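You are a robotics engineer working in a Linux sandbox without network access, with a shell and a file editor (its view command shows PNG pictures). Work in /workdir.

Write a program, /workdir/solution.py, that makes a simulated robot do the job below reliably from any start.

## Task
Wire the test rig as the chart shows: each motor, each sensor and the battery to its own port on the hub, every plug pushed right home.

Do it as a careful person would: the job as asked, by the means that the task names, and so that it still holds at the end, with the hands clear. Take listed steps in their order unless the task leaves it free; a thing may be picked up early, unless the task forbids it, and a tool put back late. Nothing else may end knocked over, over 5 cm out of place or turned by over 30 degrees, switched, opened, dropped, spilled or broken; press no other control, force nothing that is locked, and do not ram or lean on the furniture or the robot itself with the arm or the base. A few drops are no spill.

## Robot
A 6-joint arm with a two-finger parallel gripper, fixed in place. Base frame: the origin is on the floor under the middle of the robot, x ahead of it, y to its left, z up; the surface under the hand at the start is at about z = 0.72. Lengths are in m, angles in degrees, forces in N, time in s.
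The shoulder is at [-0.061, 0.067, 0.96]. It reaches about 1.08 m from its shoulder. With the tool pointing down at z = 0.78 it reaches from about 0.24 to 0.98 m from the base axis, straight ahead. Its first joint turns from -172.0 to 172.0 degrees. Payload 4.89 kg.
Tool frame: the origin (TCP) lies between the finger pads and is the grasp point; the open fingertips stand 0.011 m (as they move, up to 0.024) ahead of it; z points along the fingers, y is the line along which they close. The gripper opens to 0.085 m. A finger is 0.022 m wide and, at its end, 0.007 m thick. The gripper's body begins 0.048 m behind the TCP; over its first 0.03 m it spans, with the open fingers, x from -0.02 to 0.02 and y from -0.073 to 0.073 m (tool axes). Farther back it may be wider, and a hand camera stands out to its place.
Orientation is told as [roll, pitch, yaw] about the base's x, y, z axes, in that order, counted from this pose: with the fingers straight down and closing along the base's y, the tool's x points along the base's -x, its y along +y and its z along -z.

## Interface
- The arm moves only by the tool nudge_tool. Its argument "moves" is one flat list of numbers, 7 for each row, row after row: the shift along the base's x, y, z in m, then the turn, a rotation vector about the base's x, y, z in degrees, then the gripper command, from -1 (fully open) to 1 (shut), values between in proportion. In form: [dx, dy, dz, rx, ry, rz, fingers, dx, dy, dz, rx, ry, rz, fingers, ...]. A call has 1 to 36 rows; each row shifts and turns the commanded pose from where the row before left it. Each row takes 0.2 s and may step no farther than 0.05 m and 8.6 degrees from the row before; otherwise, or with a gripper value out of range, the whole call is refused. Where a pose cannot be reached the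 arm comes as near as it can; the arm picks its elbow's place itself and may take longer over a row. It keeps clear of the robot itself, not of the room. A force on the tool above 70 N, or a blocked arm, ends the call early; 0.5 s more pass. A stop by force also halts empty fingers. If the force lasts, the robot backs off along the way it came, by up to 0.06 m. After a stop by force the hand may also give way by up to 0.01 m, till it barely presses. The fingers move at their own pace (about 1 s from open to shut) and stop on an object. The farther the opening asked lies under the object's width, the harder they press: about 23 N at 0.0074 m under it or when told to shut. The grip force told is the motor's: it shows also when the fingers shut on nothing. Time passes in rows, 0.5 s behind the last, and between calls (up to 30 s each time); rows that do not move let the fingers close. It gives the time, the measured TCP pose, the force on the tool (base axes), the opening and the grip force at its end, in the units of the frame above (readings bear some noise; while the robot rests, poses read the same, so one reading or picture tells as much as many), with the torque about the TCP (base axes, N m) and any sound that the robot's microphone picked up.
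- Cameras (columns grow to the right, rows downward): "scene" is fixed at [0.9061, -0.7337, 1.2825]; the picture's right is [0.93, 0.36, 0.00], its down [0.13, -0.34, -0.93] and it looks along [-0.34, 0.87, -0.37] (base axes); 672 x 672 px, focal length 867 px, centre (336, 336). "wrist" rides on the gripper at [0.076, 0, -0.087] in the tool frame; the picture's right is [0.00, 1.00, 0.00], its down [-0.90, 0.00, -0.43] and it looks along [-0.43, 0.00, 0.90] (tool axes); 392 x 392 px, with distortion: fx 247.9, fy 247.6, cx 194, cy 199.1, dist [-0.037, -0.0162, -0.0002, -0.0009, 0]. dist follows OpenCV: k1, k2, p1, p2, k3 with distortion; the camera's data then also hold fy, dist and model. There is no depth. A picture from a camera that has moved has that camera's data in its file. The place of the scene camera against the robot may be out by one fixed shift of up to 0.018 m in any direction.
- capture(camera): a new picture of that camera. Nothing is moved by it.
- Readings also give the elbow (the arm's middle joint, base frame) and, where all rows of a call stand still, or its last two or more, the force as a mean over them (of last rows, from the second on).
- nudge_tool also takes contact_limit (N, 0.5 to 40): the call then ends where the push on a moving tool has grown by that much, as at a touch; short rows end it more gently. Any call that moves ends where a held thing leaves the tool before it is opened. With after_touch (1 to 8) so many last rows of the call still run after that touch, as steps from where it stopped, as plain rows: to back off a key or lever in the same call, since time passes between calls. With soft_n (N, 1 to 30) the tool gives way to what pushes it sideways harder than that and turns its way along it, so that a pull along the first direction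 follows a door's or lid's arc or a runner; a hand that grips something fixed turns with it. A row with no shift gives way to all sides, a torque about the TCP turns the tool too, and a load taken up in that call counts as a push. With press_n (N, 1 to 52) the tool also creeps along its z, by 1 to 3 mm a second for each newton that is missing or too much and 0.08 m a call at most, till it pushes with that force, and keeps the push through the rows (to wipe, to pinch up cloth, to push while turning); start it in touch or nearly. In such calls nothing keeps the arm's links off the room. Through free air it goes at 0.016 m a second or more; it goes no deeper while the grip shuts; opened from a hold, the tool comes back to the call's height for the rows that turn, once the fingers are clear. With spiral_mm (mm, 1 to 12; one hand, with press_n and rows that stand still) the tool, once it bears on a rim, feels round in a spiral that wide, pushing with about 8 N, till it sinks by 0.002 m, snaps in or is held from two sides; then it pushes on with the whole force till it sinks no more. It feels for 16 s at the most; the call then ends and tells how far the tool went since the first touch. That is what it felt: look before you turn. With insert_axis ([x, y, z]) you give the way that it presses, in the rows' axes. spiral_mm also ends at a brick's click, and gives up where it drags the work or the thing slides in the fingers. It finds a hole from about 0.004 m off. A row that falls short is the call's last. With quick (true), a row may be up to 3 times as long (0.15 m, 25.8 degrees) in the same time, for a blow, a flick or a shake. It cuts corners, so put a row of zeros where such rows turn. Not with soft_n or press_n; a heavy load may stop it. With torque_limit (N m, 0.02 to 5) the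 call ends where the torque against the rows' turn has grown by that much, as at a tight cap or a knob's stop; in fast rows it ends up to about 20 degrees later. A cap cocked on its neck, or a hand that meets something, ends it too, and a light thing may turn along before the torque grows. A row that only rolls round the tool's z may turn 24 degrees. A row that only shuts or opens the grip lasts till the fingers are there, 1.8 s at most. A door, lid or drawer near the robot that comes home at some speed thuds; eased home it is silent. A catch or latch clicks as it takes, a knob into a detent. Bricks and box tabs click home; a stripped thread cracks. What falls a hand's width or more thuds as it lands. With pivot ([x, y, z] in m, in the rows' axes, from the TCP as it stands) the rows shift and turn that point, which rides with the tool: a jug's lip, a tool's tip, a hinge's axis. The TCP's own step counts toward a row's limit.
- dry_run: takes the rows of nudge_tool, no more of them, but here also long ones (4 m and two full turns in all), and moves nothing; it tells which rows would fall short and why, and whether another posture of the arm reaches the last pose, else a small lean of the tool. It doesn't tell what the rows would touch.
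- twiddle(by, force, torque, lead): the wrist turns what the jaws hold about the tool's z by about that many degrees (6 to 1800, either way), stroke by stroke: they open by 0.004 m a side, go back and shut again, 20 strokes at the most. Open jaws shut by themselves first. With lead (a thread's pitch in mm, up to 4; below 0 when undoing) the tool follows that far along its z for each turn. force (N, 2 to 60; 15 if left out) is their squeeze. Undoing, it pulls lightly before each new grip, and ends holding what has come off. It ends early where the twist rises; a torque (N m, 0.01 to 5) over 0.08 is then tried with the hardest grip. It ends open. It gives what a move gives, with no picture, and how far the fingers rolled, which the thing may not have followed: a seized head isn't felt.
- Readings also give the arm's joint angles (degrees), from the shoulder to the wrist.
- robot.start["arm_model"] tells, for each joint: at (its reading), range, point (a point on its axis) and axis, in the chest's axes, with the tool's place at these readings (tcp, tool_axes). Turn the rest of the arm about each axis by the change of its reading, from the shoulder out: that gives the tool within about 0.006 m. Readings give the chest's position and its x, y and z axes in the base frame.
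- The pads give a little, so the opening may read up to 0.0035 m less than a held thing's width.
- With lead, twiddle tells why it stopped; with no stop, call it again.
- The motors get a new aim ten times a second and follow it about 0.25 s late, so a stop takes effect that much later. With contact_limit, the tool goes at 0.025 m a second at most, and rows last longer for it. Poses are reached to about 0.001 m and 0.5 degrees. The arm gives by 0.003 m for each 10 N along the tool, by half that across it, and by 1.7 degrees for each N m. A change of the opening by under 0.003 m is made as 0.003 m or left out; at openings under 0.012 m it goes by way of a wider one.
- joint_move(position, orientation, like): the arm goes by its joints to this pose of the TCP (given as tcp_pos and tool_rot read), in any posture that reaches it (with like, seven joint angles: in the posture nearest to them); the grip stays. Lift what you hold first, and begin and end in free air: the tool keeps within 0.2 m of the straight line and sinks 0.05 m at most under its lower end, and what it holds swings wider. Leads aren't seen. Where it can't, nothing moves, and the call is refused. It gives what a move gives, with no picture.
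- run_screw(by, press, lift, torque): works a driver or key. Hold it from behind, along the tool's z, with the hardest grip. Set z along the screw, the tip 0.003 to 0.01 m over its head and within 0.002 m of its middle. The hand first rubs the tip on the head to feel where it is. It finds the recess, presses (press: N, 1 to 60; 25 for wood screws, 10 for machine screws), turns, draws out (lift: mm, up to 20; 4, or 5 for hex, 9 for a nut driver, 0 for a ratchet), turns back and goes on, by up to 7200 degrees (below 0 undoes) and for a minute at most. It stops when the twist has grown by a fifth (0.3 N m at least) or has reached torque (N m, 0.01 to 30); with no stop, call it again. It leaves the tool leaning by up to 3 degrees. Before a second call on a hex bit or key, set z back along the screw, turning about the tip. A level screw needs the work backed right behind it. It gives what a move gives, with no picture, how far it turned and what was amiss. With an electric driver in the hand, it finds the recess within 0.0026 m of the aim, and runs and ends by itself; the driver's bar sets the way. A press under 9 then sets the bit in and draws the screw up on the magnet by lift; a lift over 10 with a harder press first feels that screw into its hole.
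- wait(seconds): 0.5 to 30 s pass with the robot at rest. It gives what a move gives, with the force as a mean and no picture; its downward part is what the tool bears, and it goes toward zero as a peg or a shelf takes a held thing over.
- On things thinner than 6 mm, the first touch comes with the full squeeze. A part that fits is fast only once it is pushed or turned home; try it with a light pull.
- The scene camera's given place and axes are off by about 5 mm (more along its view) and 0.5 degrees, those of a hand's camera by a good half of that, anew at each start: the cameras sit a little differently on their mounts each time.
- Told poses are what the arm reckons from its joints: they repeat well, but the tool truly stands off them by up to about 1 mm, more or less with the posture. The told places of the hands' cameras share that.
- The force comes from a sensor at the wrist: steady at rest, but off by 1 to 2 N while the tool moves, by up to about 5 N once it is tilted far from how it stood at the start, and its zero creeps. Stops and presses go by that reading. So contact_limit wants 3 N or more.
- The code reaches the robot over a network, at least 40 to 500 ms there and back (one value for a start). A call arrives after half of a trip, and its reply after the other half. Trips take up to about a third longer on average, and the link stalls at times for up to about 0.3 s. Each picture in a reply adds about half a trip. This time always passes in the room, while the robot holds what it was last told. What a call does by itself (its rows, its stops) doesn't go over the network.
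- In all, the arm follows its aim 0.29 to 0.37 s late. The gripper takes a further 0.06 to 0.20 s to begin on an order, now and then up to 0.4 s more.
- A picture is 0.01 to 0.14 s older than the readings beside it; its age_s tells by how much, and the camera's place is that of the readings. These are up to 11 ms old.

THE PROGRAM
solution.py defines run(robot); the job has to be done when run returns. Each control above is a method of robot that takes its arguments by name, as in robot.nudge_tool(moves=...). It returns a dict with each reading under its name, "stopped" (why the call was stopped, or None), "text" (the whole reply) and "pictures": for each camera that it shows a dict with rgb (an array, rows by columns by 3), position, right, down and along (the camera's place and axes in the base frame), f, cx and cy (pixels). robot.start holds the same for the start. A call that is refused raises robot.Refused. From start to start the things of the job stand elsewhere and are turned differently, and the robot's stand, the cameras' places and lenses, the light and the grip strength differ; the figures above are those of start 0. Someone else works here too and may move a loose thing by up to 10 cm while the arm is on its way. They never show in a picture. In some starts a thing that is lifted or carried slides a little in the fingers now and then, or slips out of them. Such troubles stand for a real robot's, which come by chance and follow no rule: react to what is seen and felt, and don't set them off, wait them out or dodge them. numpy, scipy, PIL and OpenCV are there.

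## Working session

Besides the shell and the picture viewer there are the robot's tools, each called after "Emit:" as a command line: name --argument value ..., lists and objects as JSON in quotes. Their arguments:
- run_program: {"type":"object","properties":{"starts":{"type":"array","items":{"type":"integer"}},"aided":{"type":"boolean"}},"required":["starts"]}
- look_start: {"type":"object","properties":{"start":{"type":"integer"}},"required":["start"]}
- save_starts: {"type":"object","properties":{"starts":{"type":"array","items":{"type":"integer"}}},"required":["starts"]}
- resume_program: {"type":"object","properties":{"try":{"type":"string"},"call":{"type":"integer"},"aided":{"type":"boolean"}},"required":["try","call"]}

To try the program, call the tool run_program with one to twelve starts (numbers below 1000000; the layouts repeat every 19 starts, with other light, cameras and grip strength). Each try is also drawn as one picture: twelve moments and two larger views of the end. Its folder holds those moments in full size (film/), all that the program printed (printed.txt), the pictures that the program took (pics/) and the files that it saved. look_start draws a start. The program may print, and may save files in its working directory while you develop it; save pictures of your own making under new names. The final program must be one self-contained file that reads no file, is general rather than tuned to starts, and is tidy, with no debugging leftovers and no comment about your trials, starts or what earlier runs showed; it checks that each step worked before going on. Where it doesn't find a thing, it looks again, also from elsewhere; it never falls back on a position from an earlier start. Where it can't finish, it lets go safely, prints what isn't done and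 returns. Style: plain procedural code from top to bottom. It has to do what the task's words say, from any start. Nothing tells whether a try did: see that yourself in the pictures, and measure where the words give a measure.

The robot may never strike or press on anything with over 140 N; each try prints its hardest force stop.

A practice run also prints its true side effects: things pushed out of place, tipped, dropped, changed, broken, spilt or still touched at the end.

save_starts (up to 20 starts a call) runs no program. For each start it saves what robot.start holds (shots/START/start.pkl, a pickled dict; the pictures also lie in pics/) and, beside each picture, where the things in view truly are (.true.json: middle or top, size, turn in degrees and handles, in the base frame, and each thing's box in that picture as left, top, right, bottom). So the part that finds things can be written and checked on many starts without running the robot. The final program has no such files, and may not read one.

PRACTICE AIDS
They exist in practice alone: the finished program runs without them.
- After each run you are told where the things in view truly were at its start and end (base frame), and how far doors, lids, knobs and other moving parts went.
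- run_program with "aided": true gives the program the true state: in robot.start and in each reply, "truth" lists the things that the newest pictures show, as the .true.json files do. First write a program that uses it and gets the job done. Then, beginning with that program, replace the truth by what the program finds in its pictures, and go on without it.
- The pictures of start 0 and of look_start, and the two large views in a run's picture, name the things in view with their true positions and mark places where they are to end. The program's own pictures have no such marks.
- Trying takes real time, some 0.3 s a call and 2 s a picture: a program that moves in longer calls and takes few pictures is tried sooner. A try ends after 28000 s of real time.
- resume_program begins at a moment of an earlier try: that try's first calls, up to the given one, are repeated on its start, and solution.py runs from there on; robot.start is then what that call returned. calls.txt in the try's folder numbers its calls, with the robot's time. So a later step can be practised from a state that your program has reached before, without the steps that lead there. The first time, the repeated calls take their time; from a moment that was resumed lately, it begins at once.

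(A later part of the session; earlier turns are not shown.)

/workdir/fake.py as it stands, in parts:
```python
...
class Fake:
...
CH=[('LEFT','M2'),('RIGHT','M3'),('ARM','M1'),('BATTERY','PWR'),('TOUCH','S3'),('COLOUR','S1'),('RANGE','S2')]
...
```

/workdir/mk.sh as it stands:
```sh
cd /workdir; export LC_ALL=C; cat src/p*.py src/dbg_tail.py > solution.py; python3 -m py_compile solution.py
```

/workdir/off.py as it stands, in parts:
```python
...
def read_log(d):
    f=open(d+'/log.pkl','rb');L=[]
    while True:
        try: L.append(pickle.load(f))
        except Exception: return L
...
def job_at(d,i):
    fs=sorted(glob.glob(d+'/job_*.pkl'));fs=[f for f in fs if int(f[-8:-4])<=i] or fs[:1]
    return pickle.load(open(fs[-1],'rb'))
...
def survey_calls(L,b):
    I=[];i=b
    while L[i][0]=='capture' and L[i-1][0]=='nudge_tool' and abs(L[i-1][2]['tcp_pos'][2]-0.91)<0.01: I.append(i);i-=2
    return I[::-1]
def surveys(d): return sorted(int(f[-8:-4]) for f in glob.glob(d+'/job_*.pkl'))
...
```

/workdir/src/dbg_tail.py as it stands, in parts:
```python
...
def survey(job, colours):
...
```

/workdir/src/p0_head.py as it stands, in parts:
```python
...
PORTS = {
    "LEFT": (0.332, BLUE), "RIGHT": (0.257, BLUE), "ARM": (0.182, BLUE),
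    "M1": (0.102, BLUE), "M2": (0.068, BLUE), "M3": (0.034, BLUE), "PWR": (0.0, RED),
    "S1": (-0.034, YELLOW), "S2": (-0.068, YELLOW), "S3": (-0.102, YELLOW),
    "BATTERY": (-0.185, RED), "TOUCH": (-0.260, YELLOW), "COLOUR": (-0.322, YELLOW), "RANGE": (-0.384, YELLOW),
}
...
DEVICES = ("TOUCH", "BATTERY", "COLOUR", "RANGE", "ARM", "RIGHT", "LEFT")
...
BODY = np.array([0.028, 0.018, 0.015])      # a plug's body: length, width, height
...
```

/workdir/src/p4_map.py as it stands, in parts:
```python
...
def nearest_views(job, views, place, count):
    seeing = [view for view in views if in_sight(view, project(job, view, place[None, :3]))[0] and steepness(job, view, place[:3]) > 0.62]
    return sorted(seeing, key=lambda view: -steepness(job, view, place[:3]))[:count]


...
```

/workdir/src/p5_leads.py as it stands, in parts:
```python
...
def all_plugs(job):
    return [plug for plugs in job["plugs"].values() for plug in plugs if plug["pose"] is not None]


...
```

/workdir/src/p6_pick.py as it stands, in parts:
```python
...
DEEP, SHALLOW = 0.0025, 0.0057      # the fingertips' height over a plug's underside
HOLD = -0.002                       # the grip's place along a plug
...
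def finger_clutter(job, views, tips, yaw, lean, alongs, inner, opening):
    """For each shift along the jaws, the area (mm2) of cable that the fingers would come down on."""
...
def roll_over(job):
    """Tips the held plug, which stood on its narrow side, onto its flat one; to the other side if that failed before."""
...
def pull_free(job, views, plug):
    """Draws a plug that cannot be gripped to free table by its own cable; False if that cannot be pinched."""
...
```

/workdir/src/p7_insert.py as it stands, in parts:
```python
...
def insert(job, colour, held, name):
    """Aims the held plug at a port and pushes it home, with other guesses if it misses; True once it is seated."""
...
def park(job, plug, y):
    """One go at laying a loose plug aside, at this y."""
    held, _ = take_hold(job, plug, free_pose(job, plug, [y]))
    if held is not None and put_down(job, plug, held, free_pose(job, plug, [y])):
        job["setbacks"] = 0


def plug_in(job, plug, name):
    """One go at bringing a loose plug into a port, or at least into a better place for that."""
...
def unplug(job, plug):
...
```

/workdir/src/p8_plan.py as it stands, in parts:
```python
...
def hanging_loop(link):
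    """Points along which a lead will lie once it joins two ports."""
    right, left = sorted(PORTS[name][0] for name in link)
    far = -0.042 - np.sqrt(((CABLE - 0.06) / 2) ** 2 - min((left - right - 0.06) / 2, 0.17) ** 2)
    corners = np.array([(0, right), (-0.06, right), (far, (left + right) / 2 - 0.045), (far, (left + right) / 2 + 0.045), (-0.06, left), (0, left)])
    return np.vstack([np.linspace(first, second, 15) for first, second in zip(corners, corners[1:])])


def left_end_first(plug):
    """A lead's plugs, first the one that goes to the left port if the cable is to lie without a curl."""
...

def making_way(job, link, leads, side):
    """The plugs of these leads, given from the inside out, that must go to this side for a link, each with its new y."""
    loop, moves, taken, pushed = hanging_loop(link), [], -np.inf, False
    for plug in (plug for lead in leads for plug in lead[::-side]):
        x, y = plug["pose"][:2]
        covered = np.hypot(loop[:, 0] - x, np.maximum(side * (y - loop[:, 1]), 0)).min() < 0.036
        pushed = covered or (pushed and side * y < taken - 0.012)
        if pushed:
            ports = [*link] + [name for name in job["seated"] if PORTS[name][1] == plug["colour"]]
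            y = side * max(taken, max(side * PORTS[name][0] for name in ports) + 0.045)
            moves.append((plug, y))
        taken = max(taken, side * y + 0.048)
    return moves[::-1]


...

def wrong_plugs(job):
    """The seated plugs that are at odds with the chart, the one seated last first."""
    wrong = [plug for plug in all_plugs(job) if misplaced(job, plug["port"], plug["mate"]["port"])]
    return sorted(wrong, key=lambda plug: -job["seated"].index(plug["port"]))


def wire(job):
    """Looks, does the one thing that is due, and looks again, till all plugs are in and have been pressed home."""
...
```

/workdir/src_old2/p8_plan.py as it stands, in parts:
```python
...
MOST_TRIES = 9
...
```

View /workdir/v/a.png

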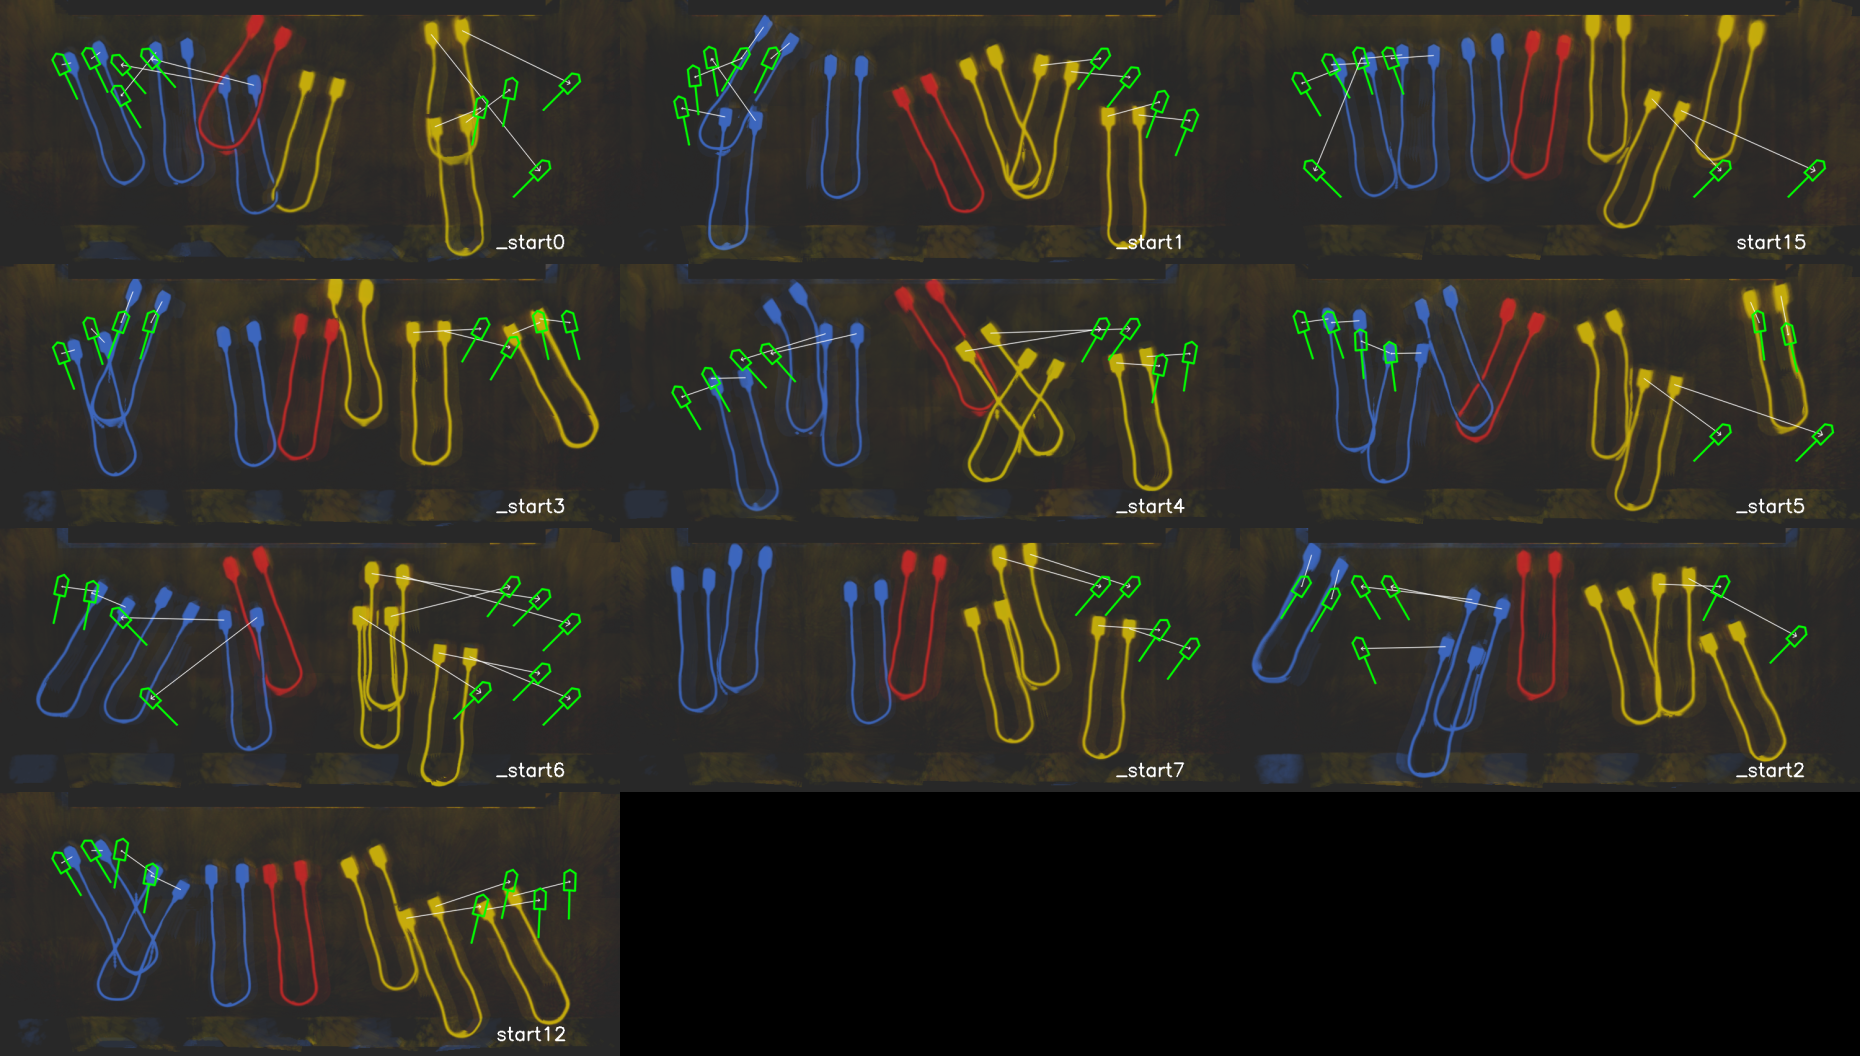

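```bash
cd /workdir; python3 - <<'E'
def cut(f,start,end,new):
    s=open(f).read();i=s.index(start);j=s.index(end,i) if end else len(s);open(f,'w').write(s[:i]+new+s[j:])
f='src/p8_plan.py'
cut(f,'def making_way','def wrong_plugs','''def coverage(job, plug):
    """How much cable lies where the fingers would take a plug, from 0 to 1."""
    pose = plug["pose"]
    near = nearest_views(job, job["views"], pose, 4)
    return min(finger_clutter(job, near, np.array([*pose[:2], SHALLOW]), pose[3], 0.0, [HOLD], BODY[1] / 2 + 0.003, 0.026)[0] / 60, 1.0)


def outward(leads, side):
    """The leads from the inside out toward this side; of two that lie together, the covered one comes first."""
    return sorted(leads, key=lambda lead: sum(side * plug["pose"][1] - 0.04 * plug["covered"] for plug in lead))


def making_way(job, link, leads):
    """The plugs of other leads that must be laid aside lest this link cover them, the outermost first, each with its new y."""
    loop, moves = hanging_loop(link), []
    for side in (1, -1):
        taken, pushed = -np.inf, False
        own = [lead for lead in leads if side == (1 if lead[0]["colour"] < max(PORTS[link[0]][1], RED) else -1)]
        for plug in (plug for lead in outward(own, side) for plug in lead[::-side]):
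            x, y = plug["pose"][:2]
            under = np.hypot(loop[:, 0] - x, np.maximum(side * (y - loop[:, 1]), 0)).min() < 0.034
            pushed = under or (pushed and side * y < taken - 0.018)
            if pushed:
                ports = [*link] + [name for name in job["seated"] if PORTS[name][1] == plug["colour"]]
                y = side * max(taken, max(side * PORTS[name][0] for name in ports) + 0.045)
                moves.insert(0, (plug, y))
            taken = max(taken, side * y + 0.048)
    return moves


def first_end(job, lead, link):
    """Which end of a lead goes in first: the one that moves away from the other, else the handier one."""
    def cost(end):
        y, port, mate = lead[end]["pose"][1], PORTS[link[end]][0], lead[1 - end]["pose"][1]
        return 40 * max(0.045 + (mate - port) * (1, -1)[end], 0) + 2 * abs(port - y) + lead[end]["covered"] + 0.5 * job["tries"][link[end]]

    end = min((0, 1), key=cost)
    return lead[end], link[end]


def next_step(job):
    """The next plug to move, and the port that it goes into or the y at which it is laid aside; None if there is none."""
    loose = sorted((plug for plug in all_plugs(job) if not plug["port"]), key=lambda plug: -plug["pose"][0])
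    leads = [left_end_first(plug) for plug in loose if plug["mate"]["pose"] is not None and not plug["mate"]["port"] and id(plug) < id(plug["mate"])]
    begun = {job["chart"][plug["mate"]["port"]]: plug for plug in loose if plug["mate"]["port"]}
    for plug in loose:
        plug["covered"] = coverage(job, plug)
    for name in [*begun, *DEVICES]:
        link = tuple(sorted((name, job["chart"][name]), key=PORTS.get, reverse=True))
        fitting = outward([lead for lead in leads if lead[0]["colour"] == PORTS[name][1]], np.sign(PORTS[name][0]))
        if name in job["seated"] or max(job["tries"][port] for port in link) >= MOST_TRIES:
            continue
        if name in begun:
            step, others = (begun[name], name), leads
        elif fitting and job["chart"][name] not in job["seated"]:
            step, others = first_end(job, fitting[0], link), [lead for lead in leads if lead is not fitting[0]]
        else:
            continue
        moves = making_way(job, link, others) if job["tries"][link] < MOST_TRIES else []
        job["tries"][link if moves else step[1]] += 1
        return moves[0] if moves else step
    return None


''')
E
python3 t5.py
```

```text
_start0 3.8 Y-276>-449 Y-226>-401 Y-282>-353 Y-232>-305 TOUCH S3 BATTERY PWR COLOUR S1 S2 RANGE B218>275 B168>227 ARM M1 M3 RIGHT M2 LEFT 1
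_start1 4.2 Y-367>-449 Y-317>-401 Y-257>-353 Y-209>-305 TOUCH S3 BATTERY PWR S1 COLOUR S2 RANGE B301>371 B251>323 B239>275 B196>227 ARM M1 RIGHT M3 M2 LEFT 2
start15 4.1 Y-361>-449 Y-313>-401 Y-241>-353 Y-195>-305 S3 TOUCH PWR BATTERY COLOUR S1 S2 RANGE B309>371 B260>323 B208>275 B158>227 ARM M1 M3 RIGHT M2 LEFT 1
_start3 4.1 Y-401>-449 Y-357>-401 Y-246>-353 Y-196>-305 TOUCH S3 PWR BATTERY S1 COLOUR S2 RANGE B350>371 B301>323 B255>275 B208>227 ARM M1 M3 RIGHT M2 LEFT 1
_start4 4.0 Y-380>-449 Y-330>-401 Y-232>-353 Y-187>-305 TOUCH S3 PWR BATTERY S1 COLOUR S2 RANGE B316>371 B268>323 B225>275 B183>227 M1 ARM RIGHT M3 M2 LEFT 2
_start5 4.1 Y-402>-449 Y-353>-401 Y-231>-353 Y-182>-305 TOUCH S3 BATTERY PWR S1 COLOUR S2 RANGE B327>371 B277>323 B228>275 B177>227 ARM M1 RIGHT M3 M2 LEFT 2
_start6 4.2 Y-288>-449 Y-238>-401 Y-179>-353 Y-129>-305 S3 TOUCH BATTERY PWR S1 COLOUR S2 RANGE B311>371 B267>323 B207>275 B162>227 ARM M1 M3 RIGHT M2 LEFT 1
_start7 4.1 Y-351>-449 Y-301>-401 Y-191>-353 Y-141>-305 S3 TOUCH PWR BATTERY S1 COLOUR S2 RANGE ARM M1 M3 RIGHT M2 LEFT 1
_start2 4.0 Y-332>-449 Y-286>-401 Y-253>-353 Y-205>-305 S3 TOUCH BATTERY PWR S1 COLOUR S2 RANGE B138>275 B90>227 ARM M1 M3 RIGHT M2 LEFT 1
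start12 3.8 Y-358>-449 Y-313>-401 Y-233>-353 Y-186>-305 TOUCH S3 BATTERY PWR S1 COLOUR S2 RANGE B305>323 B222>275 B179>227 ARM M1 M3 RIGHT M2 LEFT 1
```

```bash
cd /workdir; cat > t6.py <<'E'
exec(open('fake.py').read().split("if __name__")[0])
d='runs/010_start4';L=read_log(d);a=surveys(d)[0];job=job_at(d,a);I=survey_calls(L,a);F=Fake(L,I[0],a+9)
job.update(robot=F,reply=F.r,proud={},last=(np.ones(2),False),chart=dict(CH+[c[::-1] for c in CH]),heard='',seated=[],plugs={},odds={},tries=collections.Counter(),setbacks=0)
MOST_ROUNDS=2
wire(job)
p=min(job['plugs'][YELLOW],key=lambda p:abs(p['pose'][1]+0.232));park(job,p,-0.35)
survey(job,(YELLOW,));p=min(job['plugs'][YELLOW],key=lambda p:abs(p['pose'][1]+0.232));plug_in(job,p,'TOUCH');unplug(job,p);roll_over(job)
F.w=0.003;print(pull_free(job,job['views'][:4],job['plugs'][RED][0]))
E
python3 t6.py && sh mk.sh && python3 -c "import solution"
```

```text
t=56 Y>-449 [-135. -380.]
  pose [-134.5 -379.6    7.5   10.7    0.     0. ] c0 a-2 h-2 L0
  opening 18.0
  put True [-130. -449.   -9.]
t=56 Y>-449 [-135. -380.]
  pose [-134.6 -379.6    7.5   10.7    0.     0. ] c0 a-2 h-2 L0
  opening 18.0
  put True [-130. -449.   -9.]
  pose [-153.2 -231.8    7.5  -28.2    0.     0. ] c0 a-2 h-2 L0
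  opening 18.0
  put True [ -80. -350.  -40.]
  pose [-153.2 -231.8    7.5  -28.2    0.     0. ] c0 a-2 h-2 L0
  opening 18.0
  offset 0.0
   push gap -12.0 heard: snap
  put True [ -80. -290.  -31.]
  pinch 3 3.0 [-51. -32.]
True
```

Emit:
run_program --starts '[3,4,5,15,8,9,10,11,13,14,16,17]' --aided true

```text
start 3: the program did not end by itself; ended at 169 s after 95 calls; force stops 0; side effects: none; picture: runs/011_start3/film.png
truly, at the start (base frame, m): blue lead middle [0.291, 0.526, 0.724]; blue plug middle [0.334, 0.645, 0.727], turned -31.0 degrees; blue plug middle [0.377, 0.62, 0.727], turned -31.0 degrees; blue lead middle [0.367, 0.568, 0.723]; blue plug middle [0.468, 0.644, 0.727], turned -63.0 degrees; blue plug middle [0.49, 0.6, 0.727], turned -64.0 degrees; blue lead middle [0.465, 0.375, 0.723]; blue plug middle [0.518, 0.49, 0.727], turned -35.0 degrees; blue plug middle [0.559, 0.461, 0.727], turned -35.0 degrees; red lead middle [0.535, 0.323, 0.723]; red plug middle [0.62, 0.415, 0.727], turned -55.0 degrees; red plug middle [0.649, 0.375, 0.727], turned -55.0 degrees; yellow lead middle [0.64, 0.302, 0.723]; yellow plug middle [0.699, 0.416, 0.727], turned -51.0 degrees; yellow plug middle [0.731, 0.377, 0.727], turned -51.0 degrees; yellow lead middle [0.673, 0.172, 0.723]
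truly, at the end (base frame, m): blue lead middle [0.291, 0.526, 0.724]; blue plug middle [0.334, 0.645, 0.727], turned -31.0 degrees; blue plug middle [0.377, 0.62, 0.727], turned -31.0 degrees; blue lead middle [0.367, 0.568, 0.723]; blue plug middle [0.468, 0.644, 0.727], turned -63.0 degrees; blue plug middle [0.49, 0.6, 0.727], turned -64.0 degrees; blue lead middle [0.465, 0.375, 0.723]; blue plug middle [0.518, 0.49, 0.727], turned -35.0 degrees; blue plug middle [0.559, 0.461, 0.727], turned -35.0 degrees; red lead middle [0.535, 0.323, 0.723]; red plug middle [0.62, 0.415, 0.727], turned -55.0 degrees; red plug middle [0.649, 0.375, 0.727], turned -55.0 degrees; yellow lead middle [0.64, 0.302, 0.723]; yellow plug middle [0.699, 0.416, 0.727], turned -51.0 degrees; yellow plug middle [0.731, 0.377, 0.727], turned -51.0 degrees; yellow lead middle [0.673, 0.172, 0.723]

start 4: the program ran to its end; ended at 2168 s after 1350 calls; force stops 0; side effects: none; picture: runs/011_start4/film.png
truly, at the start (base frame, m): blue lead middle [0.276, 0.462, 0.723]; blue plug middle [0.317, 0.582, 0.727], turned -31.0 degrees; blue plug middle [0.36, 0.556, 0.727], turned -31.0 degrees; blue lead middle [0.431, 0.492, 0.723]; blue plug middle [0.467, 0.603, 0.727], turned -12.0 degrees; blue plug middle [0.516, 0.592, 0.727], turned -12.0 degrees; blue lead middle [0.432, 0.408, 0.723]; blue plug middle [0.502, 0.514, 0.727], turned -45.0 degrees; blue plug middle [0.538, 0.479, 0.727], turned -45.0 degrees; red lead middle [0.625, 0.333, 0.723]; red plug middle [0.632, 0.466, 0.727], turned -11.0 degrees; red plug middle [0.676, 0.439, 0.727], turned -13.0 degrees; yellow lead middle [0.645, 0.209, 0.724]; yellow plug middle [0.64, 0.334, 0.728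], turned -10.0 degrees; yellow plug middle [0.689, 0.325, 0.727], turned -9.0 degrees; yellow lead middle [0.595, 0.199, 0.726]
truly, at the end (base frame, m): blue lead middle [0.444, 0.542, 0.738]; blue plug middle [0.424, 0.71, 0.752], turned -45.0 degrees; blue plug middle [0.611, 0.523, 0.752], turned -45.0 degrees; blue lead middle [0.471, 0.508, 0.736]; blue plug middle [0.477, 0.657, 0.752], turned -45.0 degrees; blue plug middle [0.635, 0.499, 0.752], turned -45.0 degrees; blue lead middle [0.471, 0.49, 0.733]; blue plug middle [0.53, 0.604, 0.752], turned -45.0 degrees; blue plug middle [0.587, 0.548, 0.752], turned -45.0 degrees; red lead middle [0.642, 0.328, 0.735]; red plug middle [0.658, 0.474, 0.752], turned -44.0 degrees; red plug middle [0.789, 0.343, 0.752], turned -45.0 degrees; yellow lead middle [0.704, 0.263, 0.732]; yellow plug middle [0.73, 0.402, 0.752], turned -45.0 degrees; yellow plug middle [0.842, 0.29, 0.752], turned -45.0 degrees; yellow lead middle [0.715, 0.28, 0.738]
All seven leads are wired as the chart shows.
real 3019 cpu 409

start 5: the program did not end by itself; ended at 600 s after 377 calls; force stops 0; side effects: none; picture: runs/011_start5/film.png
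truly, at the start (base frame, m): blue lead middle [0.358, 0.585, 0.725]; blue plug middle [0.42, 0.7, 0.727], turned -38.0 degrees; blue plug middle [0.454, 0.663, 0.727], turned -40.0 degrees; blue lead middle [0.368, 0.501, 0.724]; blue plug middle [0.452, 0.591, 0.727], turned -57.0 degrees; blue plug middle [0.488, 0.554, 0.727], turned -54.0 degrees; blue lead middle [0.506, 0.485, 0.725]; blue plug middle [0.538, 0.604, 0.727], turned -30.0 degrees; blue plug middle [0.585, 0.587, 0.727], turned -29.0 degrees; red lead middle [0.529, 0.435, 0.723]; red plug middle [0.634, 0.504, 0.727], turned -61.0 degrees; red plug middle [0.652, 0.458, 0.727], turned -69.0 degrees; yellow lead middle [0.648, 0.283, 0.723]; yellow plug middle [0.697, 0.389, 0.727], turned -22.0 degrees; yellow plug middle [0.743, 0.371, 0.727], turned -22.0 degrees; yellow lead middle [0.622, 0.184, 0.723]
truly, at the end (base frame, m): blue lead middle [0.358, 0.585, 0.725]; blue plug middle [0.42, 0.7, 0.727], turned -38.0 degrees; blue plug middle [0.454, 0.663, 0.727], turned -40.0 degrees; blue lead middle [0.368, 0.501, 0.724]; blue plug middle [0.452, 0.591, 0.727], turned -57.0 degrees; blue plug middle [0.488, 0.554, 0.727], turned -54.0 degrees; blue lead middle [0.508, 0.484, 0.723]; blue plug middle [0.538, 0.604, 0.727], turned -30.0 degrees; blue plug middle [0.585, 0.587, 0.727], turned -29.0 degrees; red lead middle [0.673, 0.347, 0.73]; red plug middle [0.639, 0.505, 0.727], turned -14.0 degrees; red plug middle [0.824, 0.379, 0.752], turned -45.0 degrees; yellow lead middle [0.731, 0.308, 0.735]; yellow plug middle [0.765, 0.437, 0.752], turned -45.0 degrees; yellow plug middle [0.877, 0.325, 0.752], turned -45.0 degrees; yellow lead middle [0.785, 0.124, 0.726]

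start 15: the program ran to its end; ended at 1845 s after 1116 calls; force stops 0; side effects: none; picture: runs/011_start15/film.png
truly, at the start (base frame, m): blue lead middle [0.368, 0.555, 0.723]; blue plug middle [0.417, 0.672, 0.727], turned -34.0 degrees; blue plug middle [0.459, 0.644, 0.727], turned -34.0 degrees; blue lead middle [0.434, 0.51, 0.723]; blue plug middle [0.505, 0.615, 0.727], turned -46.0 degrees; blue plug middle [0.54, 0.58, 0.727], turned -46.0 degrees; blue lead middle [0.524, 0.439, 0.723]; blue plug middle [0.586, 0.548, 0.727], turned -37.0 degrees; blue plug middle [0.625, 0.519, 0.727], turned -43.0 degrees; red lead middle [0.582, 0.389, 0.723]; red plug middle [0.667, 0.481, 0.727], turned -56.0 degrees; red plug middle [0.697, 0.441, 0.727], turned -54.0 degrees; yellow lead middle [0.685, 0.328, 0.723]; yellow plug middle [0.754, 0.432, 0.727], turned -45.0 degrees; yellow plug middle [0.79, 0.397, 0.727], turned -45.0 degrees; yellow lead middle [0.635, 0.209, 0.723]
truly, at the end (base frame, m): blue lead middle [0.479, 0.578, 0.739]; blue plug middle [0.459, 0.746, 0.752], turned -45.0 degrees; blue plug middle [0.646, 0.559, 0.752], turned -45.0 degrees; blue lead middle [0.513, 0.534, 0.737]; blue plug middle [0.513, 0.692, 0.752], turned -45.0 degrees; blue plug middle [0.67, 0.535, 0.752], turned -45.0 degrees; blue lead middle [0.511, 0.521, 0.734]; blue plug middle [0.566, 0.639, 0.752], turned -45.0 degrees; blue plug middle [0.622, 0.583, 0.752], turned -45.0 degrees; red lead middle [0.677, 0.363, 0.735]; red plug middle [0.693, 0.509, 0.752], turned -45.0 degrees; red plug middle [0.824, 0.379, 0.752], turned -45.0 degrees; yellow lead middle [0.739, 0.299, 0.732]; yellow plug middle [0.765, 0.437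, 0.752], turned -45.0 degrees; yellow plug middle [0.877, 0.325, 0.752], turned -45.0 degrees; yellow lead middle [0.751, 0.314, 0.739]
All seven leads are wired as the chart shows.
real 2589 cpu 334

start 8: the program ran to its end; ended at 2753 s after 1354 calls; force stops 0; side effects: none; picture: runs/011_start8/film.png
truly, at the start (base frame, m): blue lead middle [0.258, 0.694, 0.723]; blue plug middle [0.368, 0.758, 0.727], turned -71.0 degrees; blue plug middle [0.384, 0.71, 0.727], turned -71.0 degrees; blue lead middle [0.391, 0.42, 0.723]; blue plug middle [0.453, 0.536, 0.727], turned -38.0 degrees; blue plug middle [0.479, 0.502, 0.728], turned -30.0 degrees; blue lead middle [0.417, 0.525, 0.723]; blue plug middle [0.521, 0.598, 0.727], turned -67.0 degrees; blue plug middle [0.541, 0.552, 0.727], turned -68.0 degrees; red lead middle [0.506, 0.439, 0.724]; red plug middle [0.6, 0.521, 0.727], turned -61.0 degrees; red plug middle [0.626, 0.478, 0.727], turned -61.0 degrees; yellow lead middle [0.547, 0.323, 0.723]; yellow plug middle [0.644, 0.402, 0.727], turned -62.0 degrees; yellow plug middle [0.667, 0.358, 0.727], turned -62.0 degrees; yellow lead middle [0.707, 0.268, 0.723]
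truly, at the end (base frame, m): blue lead middle [0.444, 0.613, 0.737]; blue plug middle [0.424, 0.78, 0.752], turned -45.0 degrees; blue plug middle [0.611, 0.594, 0.752], turned -45.0 degrees; blue lead middle [0.517, 0.546, 0.733]; blue plug middle [0.531, 0.674, 0.752], turned -45.0 degrees; blue plug middle [0.587, 0.618, 0.752], turned -45.0 degrees; blue lead middle [0.478, 0.569, 0.736]; blue plug middle [0.477, 0.727, 0.752], turned -45.0 degrees; blue plug middle [0.635, 0.57, 0.752], turned -45.0 degrees; red lead middle [0.637, 0.49, 0.742]; red plug middle [0.658, 0.544, 0.751], turned -43.0 degrees; red plug middle [0.788, 0.414, 0.751], turned -45.0 degrees; yellow lead middle [0.703, 0.335, 0.732]; yellow plug middle [0.73, 0.472, 0.752], turned -45.0 degrees; yellow plug middle [0.842, 0.36, 0.752], turned -45.0 degrees; yellow lead middle [0.722, 0.348, 0.739]
All seven leads are wired as the chart shows.
real 3618 cpu 409

start 9: the program ran to its end; ended at 1990 s after 1187 calls; force stops 0; side effects: none; picture: runs/011_start9/film.png
truly, at the start (base frame, m): blue lead middle [0.263, 0.581, 0.724]; blue plug middle [0.379, 0.632, 0.727], turned -78.0 degrees; blue plug middle [0.39, 0.583, 0.728], turned -78.0 degrees; blue lead middle [0.38, 0.573, 0.723]; blue plug middle [0.499, 0.619, 0.727], turned -80.0 degrees; blue plug middle [0.507, 0.57, 0.727], turned -80.0 degrees; blue lead middle [0.438, 0.459, 0.723]; blue plug middle [0.547, 0.526, 0.727], turned -59.0 degrees; blue plug middle [0.552, 0.498, 0.727], turned -60.0 degrees; red lead middle [0.554, 0.427, 0.723]; red plug middle [0.657, 0.499, 0.727], turned -65.0 degrees; red plug middle [0.678, 0.453, 0.727], turned -68.0 degrees; yellow lead middle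 [0.658, 0.224, 0.723]; yellow plug middle [0.679, 0.347, 0.727], turned -21.0 degrees; yellow plug middle [0.726, 0.329, 0.727], turned -21.0 degrees; yellow lead middle [0.679, 0.324, 0.728]
truly, at the end (base frame, m): blue lead middle [0.48, 0.577, 0.739]; blue plug middle [0.46, 0.745, 0.752], turned -45.0 degrees; blue plug middle [0.646, 0.559, 0.752], turned -45.0 degrees; blue lead middle [0.513, 0.534, 0.737]; blue plug middle [0.513, 0.692, 0.752], turned -45.0 degrees; blue plug middle [0.67, 0.534, 0.752], turned -45.0 degrees; blue lead middle [0.509, 0.523, 0.734]; blue plug middle [0.566, 0.639, 0.752], turned -45.0 degrees; blue plug middle [0.622, 0.582, 0.752], turned -45.0 degrees; red lead middle [0.678, 0.362, 0.735]; red plug middle [0.693, 0.509, 0.752], turned -45.0 degrees; red plug middle [0.824, 0.378, 0.752], turned -45.0 degrees; yellow lead middle [0.749, 0.317, 0.738]; yellow plug middle [0.717, 0.485, 0.752], turned -45.0 degrees; yellow plug middle [0.921, 0.281, 0.752], turned -45.0 degrees; yellow lead middle [0.752, 0.289, 0.736]
All seven leads are wired as the chart shows.
real 2772 cpu 351

start 10: the program ran to its end; ended at 2319 s after 1373 calls; force stops 0; side effects: none; picture: runs/011_start10/film.png
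truly, at the start (base frame, m): blue lead middle [0.276, 0.653, 0.723]; blue plug middle [0.354, 0.752, 0.727], turned -50.0 degrees; blue plug middle [0.387, 0.714, 0.727], turned -50.0 degrees; blue lead middle [0.35, 0.519, 0.723]; blue plug middle [0.427, 0.62, 0.727], turned -48.0 degrees; blue plug middle [0.46, 0.583, 0.728], turned -48.0 degrees; blue lead middle [0.469, 0.538, 0.723]; blue plug middle [0.498, 0.662, 0.727], turned -58.0 degrees; blue plug middle [0.524, 0.62, 0.727], turned -58.0 degrees; red lead middle [0.545, 0.386, 0.723]; red plug middle [0.606, 0.496, 0.727], turned -41.0 degrees; red plug middle [0.644, 0.464, 0.727], turned -41.0 degrees; yellow lead middle [0.665, 0.336, 0.723]; yellow plug middle [0.73, 0.443, 0.727], turned -43.0 degrees; yellow plug middle [0.766, 0.409, 0.727], turned -43.0 degrees; yellow lead middle [0.63, 0.217, 0.723]
truly, at the end (base frame, m): blue lead middle [0.444, 0.613, 0.739]; blue plug middle [0.424, 0.781, 0.752], turned -45.0 degrees; blue plug middle [0.611, 0.594, 0.752], turned -45.0 degrees; blue lead middle [0.47, 0.563, 0.732]; blue plug middle [0.53, 0.675, 0.752], turned -45.0 degrees; blue plug middle [0.587, 0.618, 0.752], turned -45.0 degrees; blue lead middle [0.512, 0.597, 0.749]; blue plug middle [0.477, 0.728, 0.752], turned -45.0 degrees; blue plug middle [0.635, 0.57, 0.752], turned -45.0 degrees; red lead middle [0.642, 0.398, 0.735]; red plug middle [0.658, 0.545, 0.752], turned -45.0 degrees; red plug middle [0.788, 0.414, 0.752], turned -45.0 degrees; yellow lead middle [0.701, 0.337, 0.733]; yellow plug middle [0.73, 0.472, 0.752], turned -45.0 degrees; yellow plug middle [0.842, 0.361, 0.752], turned -45.0 degrees; yellow lead middle [0.716, 0.349, 0.739]
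All seven leads are wired as the chart shows.
real 3281 cpu 432

start 11: the program did not end by itself; ended at 150 s after 95 calls; force stops 0; side effects: none; picture: runs/011_start11/film.png
truly, at the start (base frame, m): blue lead middle [0.33, 0.608, 0.723]; blue plug middle [0.338, 0.734, 0.727], turned -15.0 degrees; blue plug middle [0.386, 0.722, 0.727], turned -15.0 degrees; blue lead middle [0.363, 0.516, 0.723]; blue plug middle [0.407, 0.635, 0.727], turned -32.0 degrees; blue plug middle [0.449, 0.609, 0.727], turned -32.0 degrees; blue lead middle [0.498, 0.442, 0.723]; blue plug middle [0.542, 0.561, 0.727], turned -32.0 degrees; blue plug middle [0.584, 0.534, 0.727], turned -32.0 degrees; red lead middle [0.524, 0.346, 0.723]; red plug middle [0.577, 0.46, 0.727], turned -36.0 degrees; red plug middle [0.617, 0.43, 0.727], turned -36.0 degrees; yellow lead middle [0.633, 0.25, 0.725]; yellow plug middle [0.644, 0.373, 0.727], turned -20.0 degrees; yellow plug middle [0.696, 0.361, 0.728], turned -19.0 degrees; yellow lead middle [0.641, 0.257, 0.724]
truly, at the end (base frame, m): blue lead middle [0.33, 0.608, 0.723]; blue plug middle [0.338, 0.734, 0.727], turned -15.0 degrees; blue plug middle [0.386, 0.722, 0.727], turned -15.0 degrees; blue lead middle [0.363, 0.516, 0.723]; blue plug middle [0.407, 0.635, 0.727], turned -32.0 degrees; blue plug middle [0.449, 0.609, 0.727], turned -32.0 degrees; blue lead middle [0.498, 0.442, 0.723]; blue plug middle [0.542, 0.561, 0.727], turned -32.0 degrees; blue plug middle [0.584, 0.534, 0.727], turned -32.0 degrees; red lead middle [0.524, 0.346, 0.723]; red plug middle [0.577, 0.46, 0.727], turned -36.0 degrees; red plug middle [0.617, 0.43, 0.727], turned -36.0 degrees; yellow lead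 middle [0.633, 0.25, 0.725]; yellow plug middle [0.644, 0.373, 0.727], turned -20.0 degrees; yellow plug middle [0.696, 0.361, 0.728], turned -19.0 degrees; yellow lead middle [0.641, 0.257, 0.724]

start 13: the program ran to its end; ended at 2596 s after 1545 calls; force stops 0; side effects: none; picture: runs/011_start13/film.png
truly, at the start (base frame, m): blue lead middle [0.278, 0.625, 0.723]; blue plug middle [0.342, 0.735, 0.727], turned -41.0 degrees; blue plug middle [0.379, 0.702, 0.727], turned -41.0 degrees; blue lead middle [0.345, 0.515, 0.725]; blue plug middle [0.387, 0.633, 0.728], turned -27.0 degrees; blue plug middle [0.417, 0.618, 0.727], turned -26.0 degrees; blue lead middle [0.401, 0.585, 0.723]; blue plug middle [0.468, 0.692, 0.727], turned -44.0 degrees; blue plug middle [0.505, 0.658, 0.727], turned -43.0 degrees; red lead middle [0.476, 0.419, 0.723]; red plug middle [0.547, 0.522, 0.727], turned -46.0 degrees; red plug middle [0.582, 0.486, 0.727], turned -46.0 degrees; yellow lead middle [0.546, 0.336, 0.723]; yellow plug middle [0.603, 0.448, 0.727], turned -38.0 degrees; yellow plug middle [0.642, 0.417, 0.727], turned -38.0 degrees; yellow lead middle [0.593, 0.276, 0.723]
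truly, at the end (base frame, m): blue lead middle [0.409, 0.648, 0.739]; blue plug middle [0.389, 0.816, 0.752], turned -45.0 degrees; blue plug middle [0.576, 0.629, 0.752], turned -45.0 degrees; blue lead middle [0.442, 0.605, 0.737]; blue plug middle [0.442, 0.763, 0.752], turned -45.0 degrees; blue plug middle [0.6, 0.605, 0.752], turned -45.0 degrees; blue lead middle [0.439, 0.592, 0.733]; blue plug middle [0.495, 0.71, 0.752], turned -45.0 degrees; blue plug middle [0.552, 0.653, 0.752], turned -45.0 degrees; red lead middle [0.608, 0.432, 0.735]; red plug middle [0.623, 0.58, 0.752], turned -44.0 degrees; red plug middle [0.753, 0.449, 0.752], turned -45.0 degrees; yellow lead middle [0.669, 0.369, 0.733]; yellow plug middle [0.695, 0.508, 0.752], turned -45.0 degrees; yellow plug middle [0.806, 0.396, 0.752], turned -45.0 degrees; yellow lead middle [0.677, 0.387, 0.739]
All seven leads are wired as the chart shows.
real 3585 cpu 517

start 14: the program ran to its end; ended at 2158 s after 1065 calls; force stops 0; side effects: none; picture: runs/011_start14/film.png
truly, at the start (base frame, m): blue lead middle [0.221, 0.564, 0.723]; blue plug middle [0.294, 0.668, 0.727], turned -46.0 degrees; blue plug middle [0.329, 0.632, 0.727], turned -46.0 degrees; blue lead middle [0.264, 0.489, 0.723]; blue plug middle [0.365, 0.566, 0.727], turned -64.0 degrees; blue plug middle [0.387, 0.521, 0.727], turned -64.0 degrees; blue lead middle [0.377, 0.324, 0.723]; blue plug middle [0.4, 0.449, 0.727], turned -22.0 degrees; blue plug middle [0.446, 0.43, 0.727], turned -22.0 degrees; red lead middle [0.438, 0.265, 0.723]; red plug middle [0.495, 0.378, 0.727], turned -38.0 degrees; red plug middle [0.532, 0.346, 0.727], turned -39.0 degrees; yellow lead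 middle [0.444, 0.229, 0.725]; yellow plug middle [0.563, 0.301, 0.727], turned -64.0 degrees; yellow plug middle [0.553, 0.241, 0.727], turned -58.0 degrees; yellow lead middle [0.571, 0.09, 0.724]
truly, at the end (base frame, m): blue lead middle [0.338, 0.507, 0.739]; blue plug middle [0.318, 0.675, 0.752], turned -45.0 degrees; blue plug middle [0.505, 0.488, 0.752], turned -45.0 degrees; blue lead middle [0.372, 0.463, 0.737]; blue plug middle [0.371, 0.622, 0.752], turned -45.0 degrees; blue plug middle [0.529, 0.464, 0.752], turned -45.0 degrees; blue lead middle [0.368, 0.451, 0.733]; blue plug middle [0.424, 0.569, 0.752], turned -45.0 degrees; blue plug middle [0.481, 0.512, 0.752], turned -45.0 degrees; red lead middle [0.536, 0.292, 0.735]; red plug middle [0.552, 0.439, 0.752], turned -45.0 degrees; red plug middle [0.682, 0.308, 0.752], turned -45.0 degrees; yellow lead middle [0.595, 0.231, 0.733]; yellow plug middle [0.623, 0.367, 0.752], turned -45.0 degrees; yellow plug middle [0.736, 0.255, 0.752], turned -45.0 degrees; yellow lead middle [0.61, 0.243, 0.739]
All seven leads are wired as the chart shows.
real 2892 cpu 323

start 16: the program ran to its end; ended at 4084 s after 2430 calls; force stops 0; side effects: none; picture: runs/011_start16/film.png
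truly, at the start (base frame, m): blue lead middle [0.232, 0.362, 0.723]; blue plug middle [0.335, 0.437, 0.727], turned -65.0 degrees; blue plug middle [0.356, 0.392, 0.727], turned -65.0 degrees; blue lead middle [0.371, 0.41, 0.729]; blue plug middle [0.489, 0.453, 0.727], turned -82.0 degrees; blue plug middle [0.497, 0.403, 0.727], turned -82.0 degrees; blue lead middle [0.418, 0.29, 0.723]; blue plug middle [0.534, 0.342, 0.727], turned -77.0 degrees; blue plug middle [0.545, 0.293, 0.727], turned -77.0 degrees; red lead middle [0.566, 0.144, 0.723]; red plug middle [0.593, 0.266, 0.727], turned -24.0 degrees; red plug middle [0.639, 0.246, 0.727], turned -24.0 degrees; yellow lead middle [0.646, 0.107, 0.723]; yellow plug middle [0.693, 0.22, 0.727], turned -28.0 degrees; yellow plug middle [0.737, 0.196, 0.727], turned -28.0 degrees; yellow lead middle [0.628, -0.028, 0.723]
truly, at the end (base frame, m): blue lead middle [0.445, 0.4, 0.737]; blue plug middle [0.424, 0.568, 0.752], turned -45.0 degrees; blue plug middle [0.611, 0.382, 0.752], turned -45.0 degrees; blue lead middle [0.425, 0.281, 0.729]; blue plug middle [0.355, 0.374, 0.728], turned 14.0 degrees; blue plug middle [0.499, 0.146, 0.728], turned -117.0 degrees; blue lead middle [0.472, 0.348, 0.733]; blue plug middle [0.53, 0.462, 0.752], turned -45.0 degrees; blue plug middle [0.587, 0.406, 0.752], turned -45.0 degrees; red lead middle [0.642, 0.187, 0.735]; red plug middle [0.658, 0.333, 0.752], turned -45.0 degrees; red plug middle [0.789, 0.202, 0.752], turned -45.0 degrees; yellow lead middle [0.698, 0.128, 0.733]; yellow plug middle [0.73, 0.26, 0.752], turned -45.0 degrees; yellow plug middle [0.842, 0.148, 0.752], turned -45.0 degrees; yellow lead middle [0.716, 0.137, 0.738]
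Not done: RIGHT is not properly wired to M3.
real 5767 cpu 779

start 17: the program ran to its end; ended at 1856 s after 1177 calls; force stops 0; side effects: none; picture: runs/011_start17/film.png
truly, at the start (base frame, m): blue lead middle [0.213, 0.686, 0.723]; blue plug middle [0.329, 0.736, 0.727], turned -78.0 degrees; blue plug middle [0.34, 0.687, 0.727], turned -78.0 degrees; blue lead middle [0.292, 0.547, 0.723]; blue plug middle [0.391, 0.627, 0.727], turned -63.0 degrees; blue plug middle [0.415, 0.583, 0.727], turned -63.0 degrees; blue lead middle [0.371, 0.622, 0.724]; blue plug middle [0.478, 0.69, 0.727], turned -68.0 degrees; blue plug middle [0.497, 0.644, 0.727], turned -68.0 degrees; red lead middle [0.523, 0.415, 0.725]; red plug middle [0.549, 0.528, 0.727], turned -28.0 degrees; red plug middle [0.598, 0.526, 0.727], turned -28.0 degrees; yellow lead middle [0.542, 0.36, 0.723]; yellow plug middle [0.647, 0.449, 0.727], turned -52.0 degrees; yellow plug middle [0.643, 0.398, 0.727], turned -47.0 degrees; yellow lead middle [0.617, 0.211, 0.724]
truly, at the end (base frame, m): blue lead middle [0.409, 0.648, 0.738]; blue plug middle [0.389, 0.816, 0.752], turned -45.0 degrees; blue plug middle [0.576, 0.629, 0.752], turned -45.0 degrees; blue lead middle [0.492, 0.623, 0.741]; blue plug middle [0.442, 0.763, 0.752], turned -45.0 degrees; blue plug middle [0.6, 0.605, 0.752], turned -45.0 degrees; blue lead middle [0.434, 0.598, 0.733]; blue plug middle [0.495, 0.71, 0.752], turned -45.0 degrees; blue plug middle [0.552, 0.653, 0.752], turned -45.0 degrees; red lead middle [0.608, 0.433, 0.735]; red plug middle [0.622, 0.58, 0.752], turned -45.0 degrees; red plug middle [0.753, 0.449, 0.752], turned -45.0 degrees; yellow lead middle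 [0.667, 0.371, 0.733]; yellow plug middle [0.695, 0.508, 0.752], turned -45.0 degrees; yellow plug middle [0.806, 0.396, 0.752], turned -45.0 degrees; yellow lead middle [0.688, 0.382, 0.739]
All seven leads are wired as the chart shows.
real 2842 cpu 367
```

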